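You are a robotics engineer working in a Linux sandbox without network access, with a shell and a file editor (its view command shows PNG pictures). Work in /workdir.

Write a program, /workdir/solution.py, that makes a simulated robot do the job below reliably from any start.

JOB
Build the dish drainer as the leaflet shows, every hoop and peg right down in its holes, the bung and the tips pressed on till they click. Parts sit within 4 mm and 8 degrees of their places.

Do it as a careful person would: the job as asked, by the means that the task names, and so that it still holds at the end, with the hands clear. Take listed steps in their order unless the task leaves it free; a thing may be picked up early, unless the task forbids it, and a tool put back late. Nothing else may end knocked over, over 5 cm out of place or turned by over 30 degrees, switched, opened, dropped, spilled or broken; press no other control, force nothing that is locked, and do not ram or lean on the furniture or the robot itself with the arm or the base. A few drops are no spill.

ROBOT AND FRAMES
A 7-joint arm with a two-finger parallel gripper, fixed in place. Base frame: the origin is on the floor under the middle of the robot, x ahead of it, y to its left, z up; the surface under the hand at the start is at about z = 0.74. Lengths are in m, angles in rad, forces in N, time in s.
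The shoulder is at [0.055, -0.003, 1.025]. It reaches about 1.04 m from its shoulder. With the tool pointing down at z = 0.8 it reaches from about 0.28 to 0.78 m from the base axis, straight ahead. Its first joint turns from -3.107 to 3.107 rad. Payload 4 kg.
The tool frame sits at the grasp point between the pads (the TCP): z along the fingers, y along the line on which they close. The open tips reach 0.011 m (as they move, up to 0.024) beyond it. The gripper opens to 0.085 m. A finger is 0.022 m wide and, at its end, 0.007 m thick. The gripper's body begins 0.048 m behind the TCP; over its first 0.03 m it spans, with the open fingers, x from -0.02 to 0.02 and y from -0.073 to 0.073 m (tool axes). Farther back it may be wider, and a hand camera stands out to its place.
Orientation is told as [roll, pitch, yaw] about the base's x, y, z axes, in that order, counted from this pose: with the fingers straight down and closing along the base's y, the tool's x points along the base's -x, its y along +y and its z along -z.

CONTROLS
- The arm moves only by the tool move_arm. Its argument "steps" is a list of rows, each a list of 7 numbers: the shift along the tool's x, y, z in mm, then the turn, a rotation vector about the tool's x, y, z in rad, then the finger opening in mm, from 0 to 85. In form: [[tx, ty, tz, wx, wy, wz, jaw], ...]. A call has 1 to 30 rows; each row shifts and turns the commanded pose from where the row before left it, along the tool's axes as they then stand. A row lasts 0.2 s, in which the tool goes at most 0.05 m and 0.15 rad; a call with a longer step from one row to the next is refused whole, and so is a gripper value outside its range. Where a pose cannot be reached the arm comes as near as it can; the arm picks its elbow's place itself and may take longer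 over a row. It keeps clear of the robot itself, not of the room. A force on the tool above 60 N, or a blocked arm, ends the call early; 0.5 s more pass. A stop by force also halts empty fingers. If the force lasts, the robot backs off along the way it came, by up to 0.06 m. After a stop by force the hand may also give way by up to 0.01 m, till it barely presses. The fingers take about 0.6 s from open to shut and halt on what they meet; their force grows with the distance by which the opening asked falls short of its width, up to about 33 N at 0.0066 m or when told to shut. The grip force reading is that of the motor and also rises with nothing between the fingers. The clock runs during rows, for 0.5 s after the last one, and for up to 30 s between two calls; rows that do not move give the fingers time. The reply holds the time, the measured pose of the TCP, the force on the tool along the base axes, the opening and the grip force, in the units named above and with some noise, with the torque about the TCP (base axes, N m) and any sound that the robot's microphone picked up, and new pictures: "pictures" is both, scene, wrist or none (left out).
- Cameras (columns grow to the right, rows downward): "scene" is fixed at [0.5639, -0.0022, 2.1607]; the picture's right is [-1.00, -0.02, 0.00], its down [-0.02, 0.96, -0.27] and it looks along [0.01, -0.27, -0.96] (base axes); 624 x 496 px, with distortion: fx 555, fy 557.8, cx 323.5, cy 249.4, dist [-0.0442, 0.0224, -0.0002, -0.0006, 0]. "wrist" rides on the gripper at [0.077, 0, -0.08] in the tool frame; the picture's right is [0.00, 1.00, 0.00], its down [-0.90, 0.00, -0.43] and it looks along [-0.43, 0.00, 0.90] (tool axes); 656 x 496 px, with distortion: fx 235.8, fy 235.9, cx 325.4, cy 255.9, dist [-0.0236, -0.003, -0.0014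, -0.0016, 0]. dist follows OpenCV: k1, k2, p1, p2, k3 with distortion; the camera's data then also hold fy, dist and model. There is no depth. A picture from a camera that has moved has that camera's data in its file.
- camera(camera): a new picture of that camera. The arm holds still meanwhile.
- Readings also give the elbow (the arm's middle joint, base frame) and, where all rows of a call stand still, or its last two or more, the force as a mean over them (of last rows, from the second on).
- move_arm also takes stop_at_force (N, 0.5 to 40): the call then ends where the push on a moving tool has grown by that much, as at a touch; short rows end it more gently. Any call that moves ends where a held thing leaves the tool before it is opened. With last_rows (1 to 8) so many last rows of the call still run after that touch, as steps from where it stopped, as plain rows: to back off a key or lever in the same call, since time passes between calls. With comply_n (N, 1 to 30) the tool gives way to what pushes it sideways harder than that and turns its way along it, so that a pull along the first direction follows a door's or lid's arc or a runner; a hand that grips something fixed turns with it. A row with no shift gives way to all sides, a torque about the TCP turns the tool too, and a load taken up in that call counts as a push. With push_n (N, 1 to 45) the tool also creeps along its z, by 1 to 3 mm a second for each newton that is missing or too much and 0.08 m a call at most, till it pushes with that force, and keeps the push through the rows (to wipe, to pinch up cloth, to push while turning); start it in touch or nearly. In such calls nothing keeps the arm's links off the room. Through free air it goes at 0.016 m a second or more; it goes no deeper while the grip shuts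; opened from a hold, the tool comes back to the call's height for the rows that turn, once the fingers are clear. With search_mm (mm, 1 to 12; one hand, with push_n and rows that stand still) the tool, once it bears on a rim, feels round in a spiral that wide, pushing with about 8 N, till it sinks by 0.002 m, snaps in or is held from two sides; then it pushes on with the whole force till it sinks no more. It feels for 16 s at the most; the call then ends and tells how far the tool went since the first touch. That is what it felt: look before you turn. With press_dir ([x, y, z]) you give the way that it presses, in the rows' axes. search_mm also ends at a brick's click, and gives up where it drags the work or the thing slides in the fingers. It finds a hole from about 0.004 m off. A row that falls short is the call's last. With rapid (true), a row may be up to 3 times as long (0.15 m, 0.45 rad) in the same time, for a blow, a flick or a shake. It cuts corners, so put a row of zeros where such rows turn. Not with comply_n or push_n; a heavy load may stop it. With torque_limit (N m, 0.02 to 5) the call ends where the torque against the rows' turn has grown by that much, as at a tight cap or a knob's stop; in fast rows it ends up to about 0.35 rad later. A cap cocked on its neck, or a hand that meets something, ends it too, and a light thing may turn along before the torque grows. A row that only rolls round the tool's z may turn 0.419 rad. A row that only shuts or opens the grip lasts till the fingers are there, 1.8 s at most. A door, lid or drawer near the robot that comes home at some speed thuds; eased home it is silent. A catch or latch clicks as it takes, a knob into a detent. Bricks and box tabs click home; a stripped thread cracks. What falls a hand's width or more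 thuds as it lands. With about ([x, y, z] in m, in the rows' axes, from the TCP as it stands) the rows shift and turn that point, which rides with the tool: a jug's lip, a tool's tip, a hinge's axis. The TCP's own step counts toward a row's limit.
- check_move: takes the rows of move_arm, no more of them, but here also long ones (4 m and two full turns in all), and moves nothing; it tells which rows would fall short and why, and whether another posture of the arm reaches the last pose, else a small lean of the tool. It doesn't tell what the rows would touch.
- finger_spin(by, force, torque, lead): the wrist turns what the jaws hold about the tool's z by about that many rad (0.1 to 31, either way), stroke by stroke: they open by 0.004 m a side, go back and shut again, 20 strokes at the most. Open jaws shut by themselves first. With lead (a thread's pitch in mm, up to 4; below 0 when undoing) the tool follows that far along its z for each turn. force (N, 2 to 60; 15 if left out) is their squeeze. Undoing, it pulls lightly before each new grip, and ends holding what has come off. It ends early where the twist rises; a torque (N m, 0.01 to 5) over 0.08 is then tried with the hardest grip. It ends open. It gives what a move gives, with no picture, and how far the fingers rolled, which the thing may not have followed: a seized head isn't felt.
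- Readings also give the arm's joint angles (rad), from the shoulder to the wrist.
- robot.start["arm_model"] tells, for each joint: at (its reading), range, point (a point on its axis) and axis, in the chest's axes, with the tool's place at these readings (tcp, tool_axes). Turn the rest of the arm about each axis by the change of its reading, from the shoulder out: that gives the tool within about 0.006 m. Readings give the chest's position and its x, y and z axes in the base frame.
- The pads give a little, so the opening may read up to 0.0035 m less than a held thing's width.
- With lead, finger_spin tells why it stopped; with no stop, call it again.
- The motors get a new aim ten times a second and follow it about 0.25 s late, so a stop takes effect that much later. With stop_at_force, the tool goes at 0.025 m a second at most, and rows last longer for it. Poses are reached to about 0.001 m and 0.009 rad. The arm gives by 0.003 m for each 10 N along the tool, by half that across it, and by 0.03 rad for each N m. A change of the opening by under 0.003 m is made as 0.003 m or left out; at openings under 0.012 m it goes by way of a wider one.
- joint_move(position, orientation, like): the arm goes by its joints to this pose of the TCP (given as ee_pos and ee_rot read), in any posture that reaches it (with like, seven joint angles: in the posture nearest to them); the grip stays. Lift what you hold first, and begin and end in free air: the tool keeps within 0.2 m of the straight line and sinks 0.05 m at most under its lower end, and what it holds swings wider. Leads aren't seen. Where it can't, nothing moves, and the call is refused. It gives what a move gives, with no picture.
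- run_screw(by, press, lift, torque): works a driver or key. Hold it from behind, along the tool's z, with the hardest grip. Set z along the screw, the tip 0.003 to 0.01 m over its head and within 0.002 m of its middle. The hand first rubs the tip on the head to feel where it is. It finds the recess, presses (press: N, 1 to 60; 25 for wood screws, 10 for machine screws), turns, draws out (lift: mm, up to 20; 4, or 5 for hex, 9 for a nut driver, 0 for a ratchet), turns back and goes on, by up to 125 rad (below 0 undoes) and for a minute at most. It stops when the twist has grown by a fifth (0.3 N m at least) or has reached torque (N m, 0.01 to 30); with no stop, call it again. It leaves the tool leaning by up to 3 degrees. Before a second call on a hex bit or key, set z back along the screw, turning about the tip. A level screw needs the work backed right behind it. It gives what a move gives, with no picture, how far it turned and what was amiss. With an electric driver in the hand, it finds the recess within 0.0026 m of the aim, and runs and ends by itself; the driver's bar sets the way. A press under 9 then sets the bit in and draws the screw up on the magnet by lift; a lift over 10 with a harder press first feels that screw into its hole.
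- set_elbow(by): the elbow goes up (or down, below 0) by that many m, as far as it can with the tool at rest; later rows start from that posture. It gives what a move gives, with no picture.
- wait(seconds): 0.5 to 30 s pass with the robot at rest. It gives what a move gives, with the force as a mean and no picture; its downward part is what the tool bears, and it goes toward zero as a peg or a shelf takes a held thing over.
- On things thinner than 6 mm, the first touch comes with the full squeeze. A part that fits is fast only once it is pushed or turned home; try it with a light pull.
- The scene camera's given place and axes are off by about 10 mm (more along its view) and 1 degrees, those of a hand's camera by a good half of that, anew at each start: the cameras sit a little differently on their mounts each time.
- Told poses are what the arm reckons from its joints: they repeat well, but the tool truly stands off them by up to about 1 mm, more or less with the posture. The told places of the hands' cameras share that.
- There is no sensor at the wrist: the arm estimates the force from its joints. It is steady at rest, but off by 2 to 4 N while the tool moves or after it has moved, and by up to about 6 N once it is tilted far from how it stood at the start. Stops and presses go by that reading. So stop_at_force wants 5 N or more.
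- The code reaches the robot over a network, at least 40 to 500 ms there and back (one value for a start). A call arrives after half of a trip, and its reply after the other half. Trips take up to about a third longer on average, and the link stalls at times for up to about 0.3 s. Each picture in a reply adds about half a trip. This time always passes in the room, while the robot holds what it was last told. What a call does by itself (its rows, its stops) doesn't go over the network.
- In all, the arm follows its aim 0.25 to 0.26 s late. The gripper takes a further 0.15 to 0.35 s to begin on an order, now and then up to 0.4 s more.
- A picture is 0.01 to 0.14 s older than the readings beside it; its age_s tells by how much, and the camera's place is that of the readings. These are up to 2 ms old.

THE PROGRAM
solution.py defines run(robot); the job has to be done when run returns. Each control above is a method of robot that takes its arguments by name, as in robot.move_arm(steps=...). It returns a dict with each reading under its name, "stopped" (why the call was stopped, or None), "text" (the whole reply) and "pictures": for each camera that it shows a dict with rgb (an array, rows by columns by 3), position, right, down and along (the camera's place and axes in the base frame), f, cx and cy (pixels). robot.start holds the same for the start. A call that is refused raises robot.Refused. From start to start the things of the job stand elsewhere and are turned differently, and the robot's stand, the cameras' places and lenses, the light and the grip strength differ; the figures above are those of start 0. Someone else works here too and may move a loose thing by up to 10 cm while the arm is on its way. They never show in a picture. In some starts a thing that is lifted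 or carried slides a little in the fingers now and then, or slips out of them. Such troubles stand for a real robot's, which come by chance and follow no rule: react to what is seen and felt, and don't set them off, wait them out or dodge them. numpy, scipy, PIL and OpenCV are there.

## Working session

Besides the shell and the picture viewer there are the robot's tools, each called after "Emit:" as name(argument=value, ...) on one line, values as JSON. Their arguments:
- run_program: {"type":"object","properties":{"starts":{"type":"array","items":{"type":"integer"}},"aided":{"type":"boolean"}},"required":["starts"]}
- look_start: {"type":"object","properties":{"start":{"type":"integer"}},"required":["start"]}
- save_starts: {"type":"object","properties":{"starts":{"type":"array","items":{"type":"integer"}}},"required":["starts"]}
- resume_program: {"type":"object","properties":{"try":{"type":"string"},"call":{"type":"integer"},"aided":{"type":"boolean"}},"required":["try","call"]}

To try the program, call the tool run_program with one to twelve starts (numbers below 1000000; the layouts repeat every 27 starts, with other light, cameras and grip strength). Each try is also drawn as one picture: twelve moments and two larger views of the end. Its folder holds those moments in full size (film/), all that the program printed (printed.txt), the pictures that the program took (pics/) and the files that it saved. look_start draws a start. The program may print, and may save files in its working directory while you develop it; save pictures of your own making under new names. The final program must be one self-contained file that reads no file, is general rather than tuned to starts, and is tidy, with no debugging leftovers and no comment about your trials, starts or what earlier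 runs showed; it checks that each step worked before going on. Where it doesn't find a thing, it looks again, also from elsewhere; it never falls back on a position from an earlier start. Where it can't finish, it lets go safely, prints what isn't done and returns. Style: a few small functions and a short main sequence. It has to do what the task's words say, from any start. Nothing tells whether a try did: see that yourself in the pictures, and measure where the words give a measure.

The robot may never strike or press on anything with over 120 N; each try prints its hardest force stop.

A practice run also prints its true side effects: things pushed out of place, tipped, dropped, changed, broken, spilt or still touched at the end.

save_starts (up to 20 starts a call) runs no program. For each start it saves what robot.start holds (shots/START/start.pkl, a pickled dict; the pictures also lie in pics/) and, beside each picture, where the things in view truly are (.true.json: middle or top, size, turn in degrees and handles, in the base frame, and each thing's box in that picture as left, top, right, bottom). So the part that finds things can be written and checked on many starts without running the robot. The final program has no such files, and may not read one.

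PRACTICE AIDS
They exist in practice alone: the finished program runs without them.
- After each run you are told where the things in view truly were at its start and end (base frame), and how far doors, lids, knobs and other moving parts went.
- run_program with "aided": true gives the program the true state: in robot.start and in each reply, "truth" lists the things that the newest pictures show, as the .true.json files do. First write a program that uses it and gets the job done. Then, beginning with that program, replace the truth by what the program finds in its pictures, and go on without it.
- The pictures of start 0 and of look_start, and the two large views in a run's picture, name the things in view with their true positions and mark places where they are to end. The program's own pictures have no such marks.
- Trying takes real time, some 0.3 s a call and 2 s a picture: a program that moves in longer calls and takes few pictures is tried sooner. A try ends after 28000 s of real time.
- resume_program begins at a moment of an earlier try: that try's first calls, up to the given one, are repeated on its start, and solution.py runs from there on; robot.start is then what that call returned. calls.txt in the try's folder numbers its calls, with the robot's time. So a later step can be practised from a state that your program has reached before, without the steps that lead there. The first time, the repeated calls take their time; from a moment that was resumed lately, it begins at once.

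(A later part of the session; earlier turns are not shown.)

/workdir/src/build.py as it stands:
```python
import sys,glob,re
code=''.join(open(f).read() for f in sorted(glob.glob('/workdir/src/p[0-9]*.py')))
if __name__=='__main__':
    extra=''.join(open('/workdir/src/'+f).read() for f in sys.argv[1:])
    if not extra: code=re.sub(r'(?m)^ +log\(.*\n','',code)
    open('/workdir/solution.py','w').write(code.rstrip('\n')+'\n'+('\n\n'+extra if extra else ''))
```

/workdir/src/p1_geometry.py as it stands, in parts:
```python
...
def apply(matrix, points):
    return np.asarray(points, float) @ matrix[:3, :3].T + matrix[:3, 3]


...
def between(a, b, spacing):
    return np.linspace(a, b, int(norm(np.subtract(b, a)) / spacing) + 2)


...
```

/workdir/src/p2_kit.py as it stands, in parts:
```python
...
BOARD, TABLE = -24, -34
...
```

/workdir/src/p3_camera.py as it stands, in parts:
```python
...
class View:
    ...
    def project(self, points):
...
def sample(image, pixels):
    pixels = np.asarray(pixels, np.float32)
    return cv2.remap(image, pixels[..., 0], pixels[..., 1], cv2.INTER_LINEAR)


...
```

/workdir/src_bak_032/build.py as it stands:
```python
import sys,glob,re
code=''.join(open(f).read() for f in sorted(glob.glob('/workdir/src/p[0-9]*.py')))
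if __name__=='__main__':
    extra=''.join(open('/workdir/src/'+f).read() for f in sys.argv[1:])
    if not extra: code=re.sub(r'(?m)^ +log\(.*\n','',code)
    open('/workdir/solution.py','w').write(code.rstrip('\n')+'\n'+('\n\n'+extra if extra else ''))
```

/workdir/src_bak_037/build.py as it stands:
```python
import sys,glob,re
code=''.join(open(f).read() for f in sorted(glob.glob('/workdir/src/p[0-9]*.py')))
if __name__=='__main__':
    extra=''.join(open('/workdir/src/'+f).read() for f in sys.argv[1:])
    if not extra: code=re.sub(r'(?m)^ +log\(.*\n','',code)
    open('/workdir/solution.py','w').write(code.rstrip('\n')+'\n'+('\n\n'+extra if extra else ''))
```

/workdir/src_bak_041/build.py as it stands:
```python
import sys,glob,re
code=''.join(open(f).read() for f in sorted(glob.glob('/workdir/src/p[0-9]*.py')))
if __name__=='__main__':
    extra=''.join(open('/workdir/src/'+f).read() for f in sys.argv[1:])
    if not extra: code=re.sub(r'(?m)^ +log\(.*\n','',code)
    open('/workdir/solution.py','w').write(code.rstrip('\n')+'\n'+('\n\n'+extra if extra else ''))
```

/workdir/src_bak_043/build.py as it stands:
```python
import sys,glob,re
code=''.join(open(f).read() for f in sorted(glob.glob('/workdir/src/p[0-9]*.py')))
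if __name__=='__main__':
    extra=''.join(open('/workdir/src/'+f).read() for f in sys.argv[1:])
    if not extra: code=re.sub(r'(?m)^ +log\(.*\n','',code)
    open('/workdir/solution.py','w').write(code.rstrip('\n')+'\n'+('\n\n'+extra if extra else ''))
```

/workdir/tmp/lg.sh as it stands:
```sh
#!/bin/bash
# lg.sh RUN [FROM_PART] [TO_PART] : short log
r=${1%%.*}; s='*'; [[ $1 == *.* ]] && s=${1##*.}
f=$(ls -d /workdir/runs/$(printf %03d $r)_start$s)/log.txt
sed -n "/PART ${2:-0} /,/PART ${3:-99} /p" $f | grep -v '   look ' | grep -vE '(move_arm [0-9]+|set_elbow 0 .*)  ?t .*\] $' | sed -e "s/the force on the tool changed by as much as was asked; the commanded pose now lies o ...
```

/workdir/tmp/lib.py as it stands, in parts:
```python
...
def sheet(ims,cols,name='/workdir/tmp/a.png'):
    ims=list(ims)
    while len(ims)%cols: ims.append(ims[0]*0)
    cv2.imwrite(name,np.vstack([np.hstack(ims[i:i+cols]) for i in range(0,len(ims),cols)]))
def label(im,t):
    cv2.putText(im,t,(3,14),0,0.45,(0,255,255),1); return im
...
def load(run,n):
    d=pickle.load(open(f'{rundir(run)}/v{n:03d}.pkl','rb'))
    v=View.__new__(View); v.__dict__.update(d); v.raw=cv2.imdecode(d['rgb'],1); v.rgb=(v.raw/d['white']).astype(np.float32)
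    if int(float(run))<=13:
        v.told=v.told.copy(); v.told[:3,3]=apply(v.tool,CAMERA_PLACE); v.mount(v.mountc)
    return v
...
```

View /workdir/runs/053_start4012/film.png

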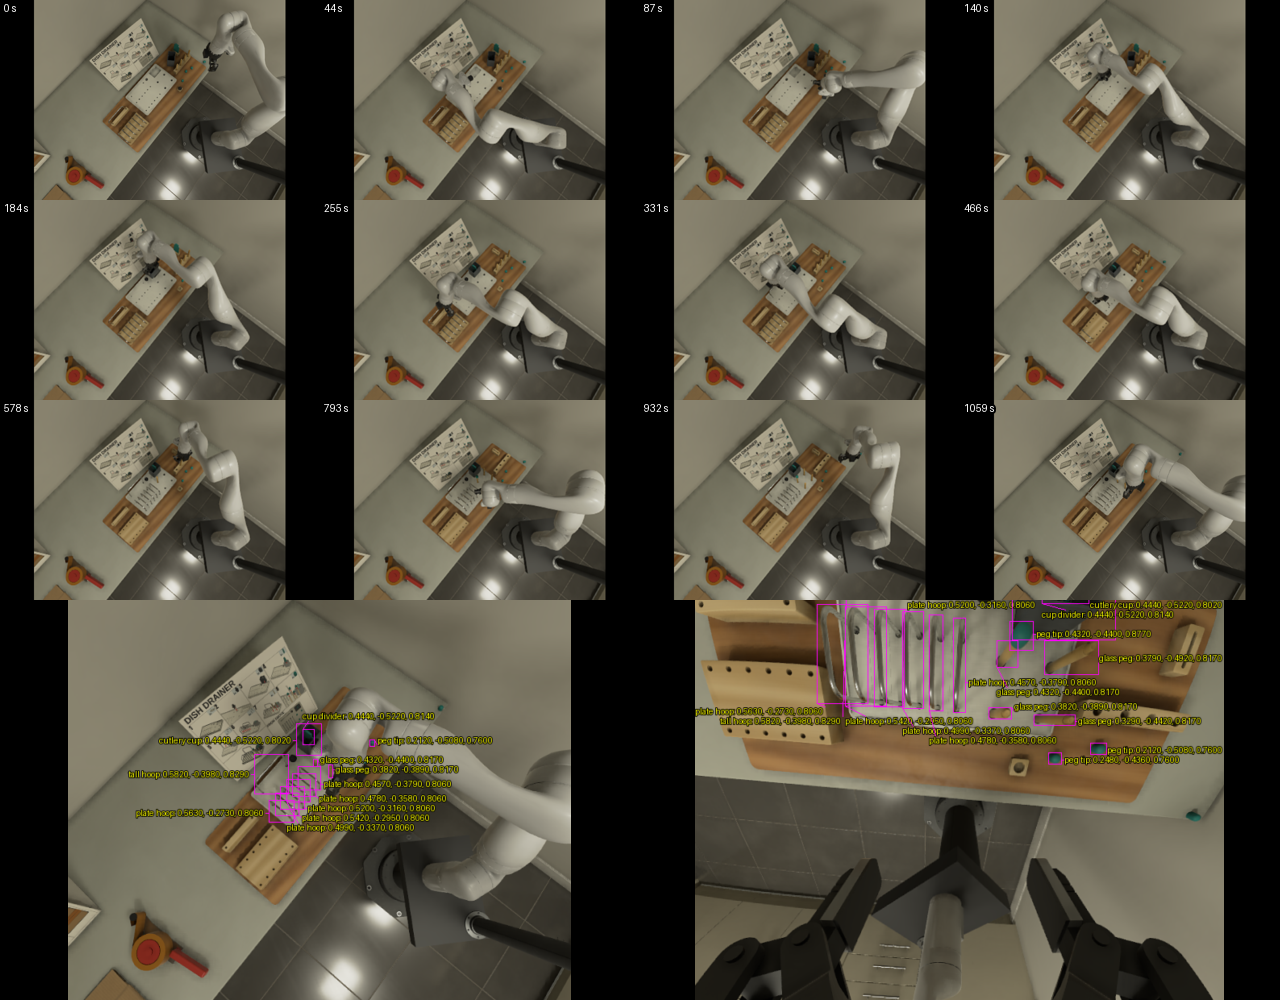

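```bash
cd /workdir; ls runs/053_start4012/film runs/053_start4012/pics | head -40 | tr '\n' ' '; grep -n 'tray' runs/053_start4012/log.txt | head -2 | cut -c1-200; grep -c leant runs/0{2[3-9],3*,4*,5*}_start*/log.txt | grep -v ':0'; bash tmp/lg.sh 53.4012 0 15 | grep -E 'identify tip' | cut -c1-160; grep -n 'identify tip' runs/053_start4012/log.txt | head -8 | cut -c1-170
```

```text
runs/053_start4012/film: 00_0s.png 01_44s.png 02_87s.png 03_140s.png 04_184s.png 05_255s.png 06_331s.png 07_466s.png 08_578s.png 09_793s.png 10_932s.png 11_1059s.png  runs/053_start4012/pics: 000_scene.json 000_scene.png 000_wrist.json 000_wrist.png 006_wrist.json 006_wrist.png 011_wrist.json 011_wrist.png 015_wrist.json 015_wrist.png 018_wrist.json 018_wrist.png 022_wrist.json 022_wrist.png 026_wrist.json 026_wrist.png 030_wrist.json 030_wrist.png 035_wrist.json 035_wrist.png 039_wrist.json 039_wrist.png 043_wrist.json 043_wrist.png 046_wrist.json 18:[24] tray [ 481.  -396.5  773.8] lean 0.0 dir 0 spin -134.9 mount [ 2.6 -5.9  7.5] [-0.3 -0.2 -0. ] [183.6 178.  143.9]
runs/032_start109/log.txt:6
runs/053_start4012/log.txt:4
[343] identify tip [ 316.  -132.   -13.6] [73, 74, 75] -> [ 317.7 -130.8  -23.6] lean 0.2 dir -170 spin 135.3 0.87 1.2s
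31:[37] identify tip [ 320.  -132.   -13.6] [8, 9, 10, 11] -> [ 317.8 -130.5  -23.2] lean 0.9 dir -179 spin 102.0 0.81 8.2s
32:[37] identify tip [ 428.  -172.   -23.6] [8, 9, 10, 11] -> [ 418.9 -168.3  -24.3] lean 87.2 dir -40 spin -39.6 0.87 6.7s
33:[37] identify tip [ 268.  -112.   -13.6] [8, 9, 10, 11] -> [ 268.8 -112.9  -23.1] lean 1.7 dir 140 spin 142.4 0.75 7.1s
34:[37] identify tip [ 192.  -136.   -13.6] [8, 9, 10, 11] -> [ 192.6 -137.6  -22.8] lean 1.0 dir 67 spin 139.0 0.84 7.4s
578:[343] identify tip [ 316.  -132.   -13.6] [73, 74, 75] -> [ 317.7 -130.8  -23.6] lean 0.2 dir -170 spin 135.3 0.87 1.2s
620:[374] identify tip [ 428.  -176.   -23.6] [79, 80, 81] -> [ 418.9 -168.5  -25.2] lean 90.0 dir -41 spin -40.5 0.9 2.6s
644:[397] identify tip [ 428.  -176.   -23.6] [86, 87, 88] -> [ 418.9 -168.5  -24.8] lean 90.8 dir -40 spin -40.0 0.88 6.0s
669:[421] identify tip [ 428.  -176.   -23.6] [93, 94, 95] -> [ 419.2 -168.3  -25.5] lean 87.5 dir -41 spin -40.7 0.85 3.0s
```

```bash
cd /workdir; cat tmp/lib.py | head -40; sed -n 1,60p src/p3_camera.py; grep leant runs/032_start109/log.txt | cut -c1-220
```

```text
import sys,pickle,time,glob
sys.path.insert(0,'/workdir/src')
import build
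exec(build.code)
np.set_printoptions(precision=2,suppress=True,linewidth=160)
def oldview(run,f,mount=np.eye(4),white=180):
    d=pickle.load(open(f'/workdir/runs/{run}/{f}.pkl','rb'))
    T=shift(*d['p']*1000);T[:3,:3]=d['R']
    return View(d['pic'],T,d['last']['gripper_width']*1000,mount,white)
def overlay(view,kind,T,solids=[],size=300,pad=12):
    pts,nr=outline(view,kind,T,solids); px=view.project(apply(T,kind.points))
    lo,hi=px.min(0)-pad,px.max(0)+pad; c=(lo+hi)/2; s=size/(hi-lo).max()
    M=np.array([[s,0,size/2-s*c[0]],[0,s,size/2-s*c[1]]])
    im=cv2.warpAffine(view.rgb,M,(size,size),flags=cv2.INTER_CUBIC)
    im=(255*np.clip(im*0.75,0,1)**0.75).astype(np.uint8)[...,::-1].copy()
    for q in view.project(apply(T,pts)): cv2.circle(im,tuple(np.round(M@np.r_[q,1]).astype(int).tolist()),1,(0,0,255),-1)
    return im
def sheet(ims,cols,name='/workdir/tmp/a.png'):
    ims=list(ims)
    while len(ims)%cols: ims.append(ims[0]*0)
    cv2.imwrite(name,np.vstack([np.hstack(ims[i:i+cols]) for i in range(0,len(ims),cols)]))
def label(im,t):
    cv2.putText(im,t,(3,14),0,0.45,(0,255,255),1); return im
def desc(T,tray=np.eye(4)):
    L=inv(tray)@T; return f"{np.round(L[:3,3],1)} lean {lean(L):.1f} dir {np.degrees(np.arctan2(L[1,2],L[0,2])):.0f} spin {np.degrees(np.arctan2(-L[0,1],L[1,1])):.1f}"

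def rundir(run):
    r,_,st=str(run).partition('.')
    return glob.glob(f'/workdir/runs/{int(r):03d}_start{st or "*"}')[0]
def load(run,n):
    d=pickle.load(open(f'{rundir(run)}/v{n:03d}.pkl','rb'))
    v=View.__new__(View); v.__dict__.update(d); v.raw=cv2.imdecode(d['rgb'],1); v.rgb=(v.raw/d['white']).astype(np.float32)
    if int(float(run))<=13:
        v.told=v.told.copy(); v.told[:3,3]=apply(v.tool,CAMERA_PLACE); v.mount(v.mountc)
    return v
def state(run): return pickle.load(open(f'{rundir(run)}/state.pkl','rb'))
def bench_of(v):
    b=Bench.__new__(Bench); b.slide=np.eye(4); b.tray=v.tray; b.parts=leaflet_steps()
    for p,(n,T,d) in zip(b.parts,v.parts): p.pose,p.done=T,d
    return b

# ---------------------------------------------------------------- pictures

class View:
    """A picture with its camera; `mount` corrects the camera's told pose and `white` its colours."""

    def __init__(self, picture, tool=None, opening=85, mount=np.eye(4), white=180):
        self.rgb = (picture['rgb'] / white).astype(np.float32)
        self.told = shift(*np.multiply(picture['position'], 1000) if tool is None else apply(tool, CAMERA_PLACE))
        self.told[:3, :3] = np.transpose([picture['right'], picture['down'], picture['along']])
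        self.focal = np.array([picture['f'], picture.get('fy', picture['f'])])
        self.centre = np.array([picture['cx'], picture['cy']])
        self.dist = np.array(picture.get('dist', np.zeros(5)), float)
        self.tool, self.opening = tool, opening
        self.mount(mount)

    def mount(self, correction):
        self.pose = self.told @ correction
        self.inverse = inv(self.pose)

    def seen_from(self, tool):
        """The same camera with the hand at another pose."""
        other = copy.copy(self)
        other.told, other.tool = tool @ inv(self.tool) @ self.pose, tool
        other.mount(np.eye(4))
        return other

    def project(self, points):
        local = apply(self.inverse, points)
        depth = np.maximum(local[..., 2], 1)
        x, y = np.clip(local[..., 0] / depth, -2, 2), np.clip(local[..., 1] / depth, -2, 2)
        k1, k2, p1, p2, k3 = self.dist
        r = x * x + y * y
        bulge = 1 + np.polyval([k3, k2, k1, 0], np.minimum(r, 3.5))
        bent = (x * bulge + 2 * p1 * x * y + p2 * (r + 2 * x * x), y * bulge + p1 * (r + 2 * y * y) + 2 * p2 * x * y)
        return np.stack(bent, -1) * self.focal + self.centre

    def on_level(self, pixels, height):
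        """Where the rays through the pixels meet a level plane."""
        unit = ((np.asarray(pixels, float) - self.centre) / self.focal).reshape(-1, 1, 2)
        flat = cv2.undistortPoints(unit, np.eye(3), self.dist).reshape(-1, 2)
        rays = np.c_[flat, np.ones(len(flat))] @ self.pose[:3, :3].T
        return self.pose[:3, 3] + rays * (height - self.pose[2, 3]) / np.minimum(rays[:, 2:], -1e-3)


def sample(image, pixels):
    pixels = np.asarray(pixels, np.float32)
    return cv2.remap(image, pixels[..., 0], pixels[..., 1], cv2.INTER_LINEAR)


def hole_points(tray):
    return apply(tray, HOLES * (1, 1, 0))


def match_holes(view):
    """The numbers and the pixels of the holes that are known by their pattern; none if too few are."""
    grey = cv2.GaussianBlur(view.rgb.mean(2), (0, 0), 0.7)
    ground = cv2.morphologyEx(grey, cv2.MORPH_CLOSE, np.ones((13, 13), np.uint8))
    _, _, stats, centres = cv2.connectedComponentsWithStats((grey < 0.82 * ground).astype(np.uint8))
    small = (stats[:, 4] >= 3) & (stats[:, 2:4].max(1) < 22) & (stats[:, 4] > 0.45 * stats[:, 2] * stats[:, 3])
[311]    move_arm 12  t 719.4 [ 412.4 -214.9   19.7] F [0.5, -0.2, 0.8] w 60.4 j [-2.2  1.  -0.6  1.6 -0.1  1.   2.1] ['the forearm leant on something, up to 7 N']
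[314]    move_arm 1  t 722.1 [ 412.1 -215.2   19.8] F [0.6, -0.3, 0.7] w 60.4 j [-2.2  1.  -0.6  1.6 -0.1  1.   2.1] ['the forearm leant on something, up to 15 N']
[315]    move_arm 9 {'stop_at_force': 9} t 724.7 [ 399.3 -206.4   -9.2] F [0.1, -0.6, 0.1] w 60.4 j [-2.2  1.  -0.6  1.7 -0.1  0.9  2.1] ['the forearm leant on something, up to 16 N']
[429]    move_arm 30  t 968.0 [ 429.6 -270.3   96.7] F [2.6, 0.1, -0.8] w 85.1 j [-1.6  0.5  0.5  2.  -0.8  1.  -0.3] ['the forearm leant on something, up to 5 N']
[574]    move_arm 4 {'stop_at_force': 15} t 1276.6 [ 419.3 -219.3   17.6] F [-0.8, 0.8, 0.2] w 54.5 j [-1.7  0.9  0.3  1.7 -0.7  1.2 -0.4] ['the wrist leant on something, up to 22 N']
[575]    move_arm 30  t 1284.1 [ 373.6 -231.3   88.7] F [0.8, 1.3, 0.8] w 85.1 j [-1.7  0.4 -0.2  2.1  0.   0.5  1.4] ['the wrist leant on something, up to 34 N', 'hardest press of base, trunk or arm so far: 34 N']
```

```bash
cd /workdir; python3 -c "
from PIL import Image
a=Image.open('runs/053_start4012/pics/000_scene.png').convert('RGB').resize((1248,992),Image.LANCZOS); a.save('tmp/w1.png')"
```

```text
(no output)
```

View /workdir/tmp/w1.png

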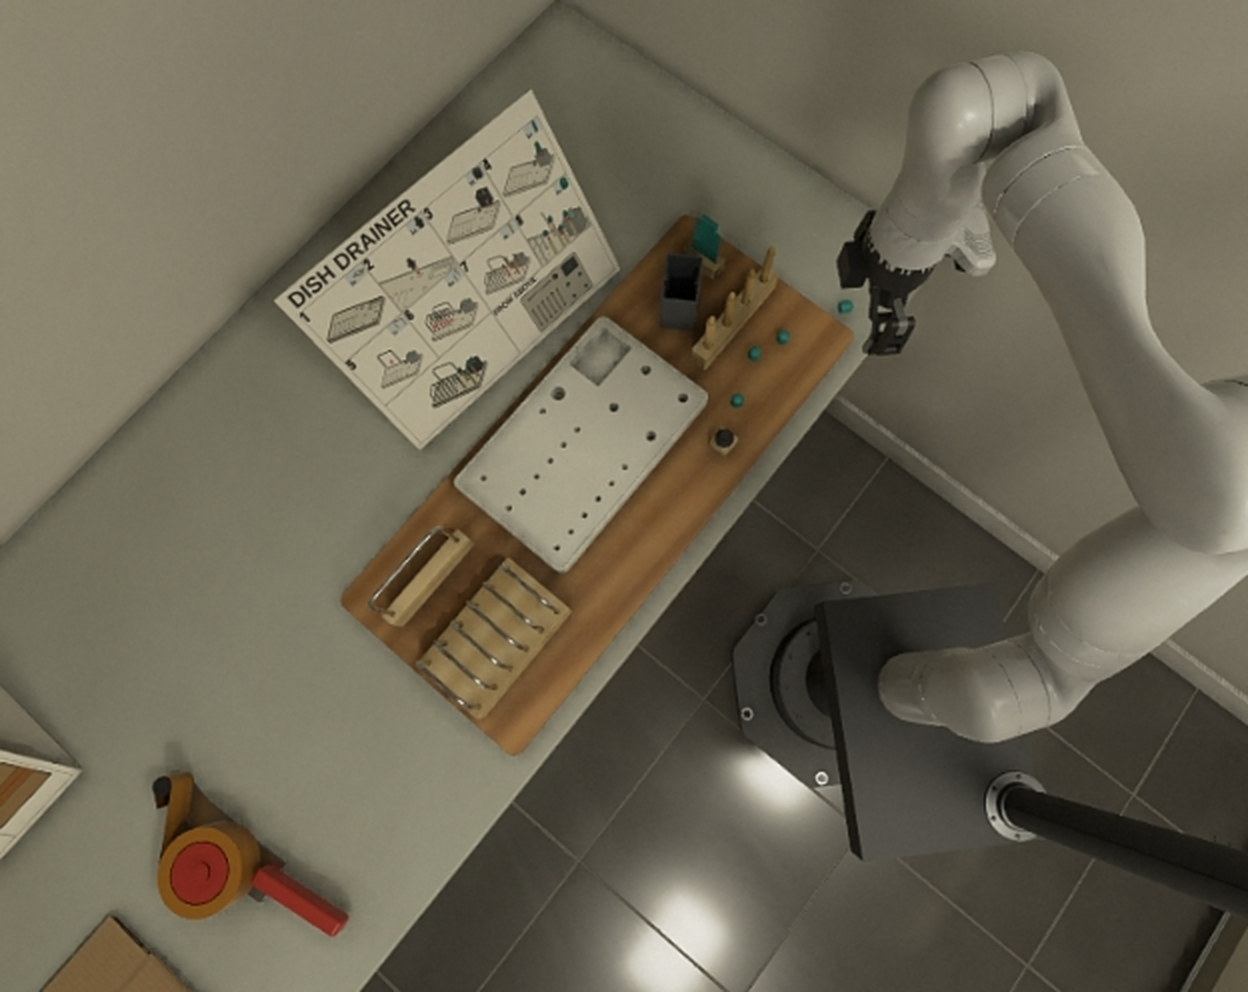

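```bash
cd /workdir/tmp; cat > t60.py <<'EOF'
from lib import *
ims=[]
for n in (11,98,99,100):
    v=load('53.4012',n); im=v.raw[...,::-1].copy()
    for x,c in ((570,(0,0,255)),(600,(0,255,0)),(630,(255,0,0))):
        for z in (TABLE,-774):
            for q in v.project(apply(v.tray,between((x,-700 if z<-100 else -265,z),(x,400,z),25))):
                cv2.circle(im,tuple(np.round(q).astype(int).tolist()),1,c,-1)
    ims.append(label(im,str(n)))
sheet(ims,2)
EOF
python3 t60.py
```

```text
(no output)
```

View /workdir/tmp/a.png

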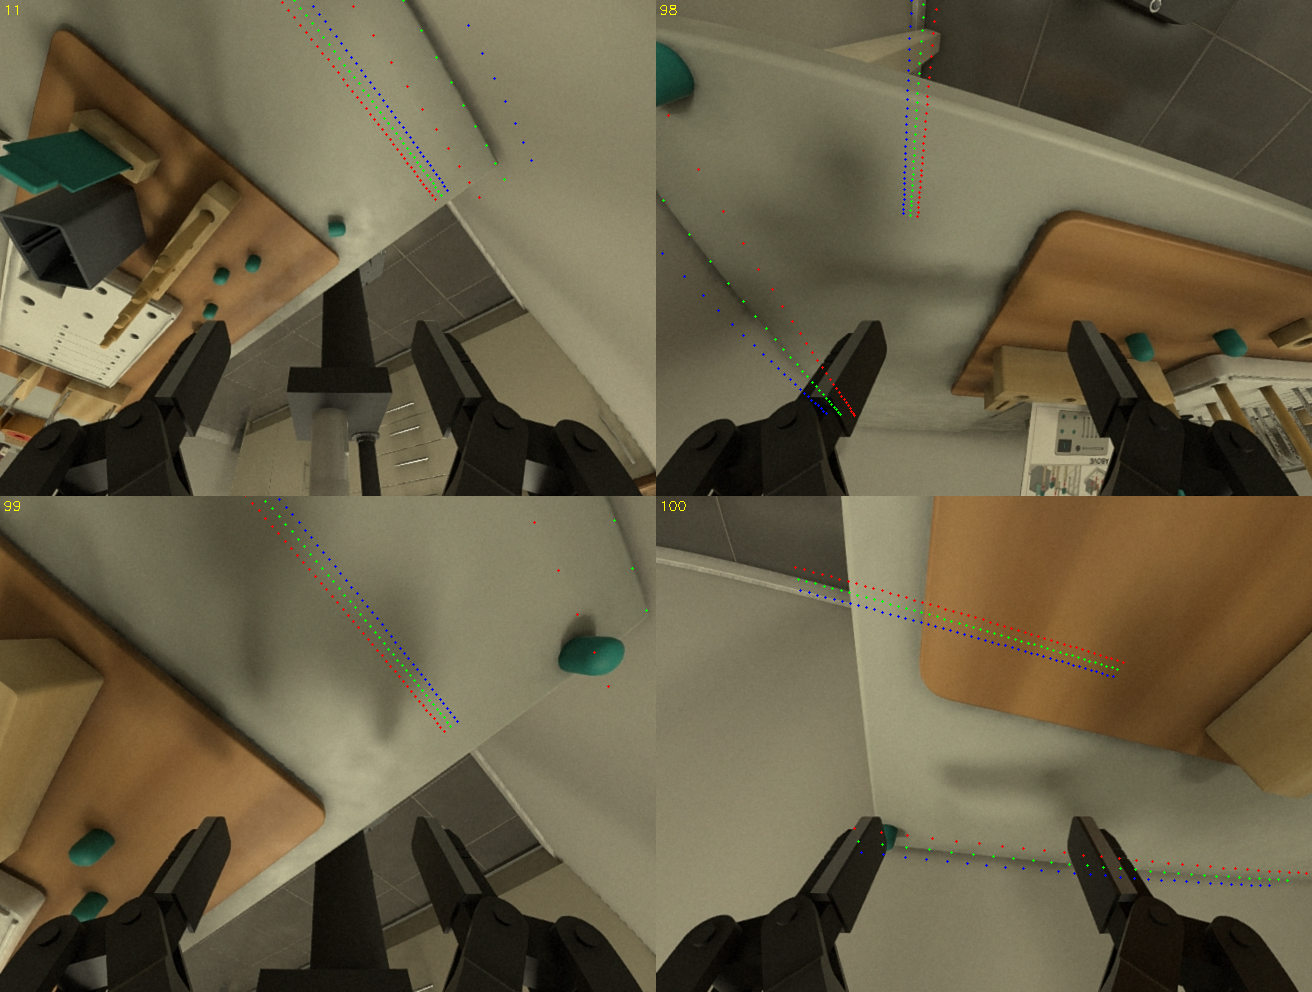

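```bash
cd /workdir/tmp; cat > t61.py <<'EOF'
from lib import *
import os
ims=[]
runs=[('53',s) for s in (3999,4003,4004,4005,4012,4013,4014,4015,4016,4017,4018,4019)]+[('42',s) for s in (625,700,701,702,703,704,705,707,708,713)]+[('32',109)]
for r,s in runs:
    v=load(f'{r}.{s}',11)
    # top view of the table plane, x 420..760, y -330..130
    X,Y=np.meshgrid(np.arange(460,740,1.25),np.arange(130,-330,-1.5))
    P=apply(v.tray,np.dstack([X,Y,X*0+TABLE]))
    im=sample(v.raw,v.project(P))[...,::-1].astype(float); im=np.clip((im-im.mean())*2.2+128,0,255).astype(np.uint8).copy()
    for x in (550,600,650): im[::12,int((x-460)/1.25)]=(0,0,255); im[1::12,int((x-460)/1.25)]=(0,0,255)
    ims.append(label(im,f'{s}/{s%27}'))
sheet(ims,8)
EOF
python3 t61.py
```

```text
(no output)
```

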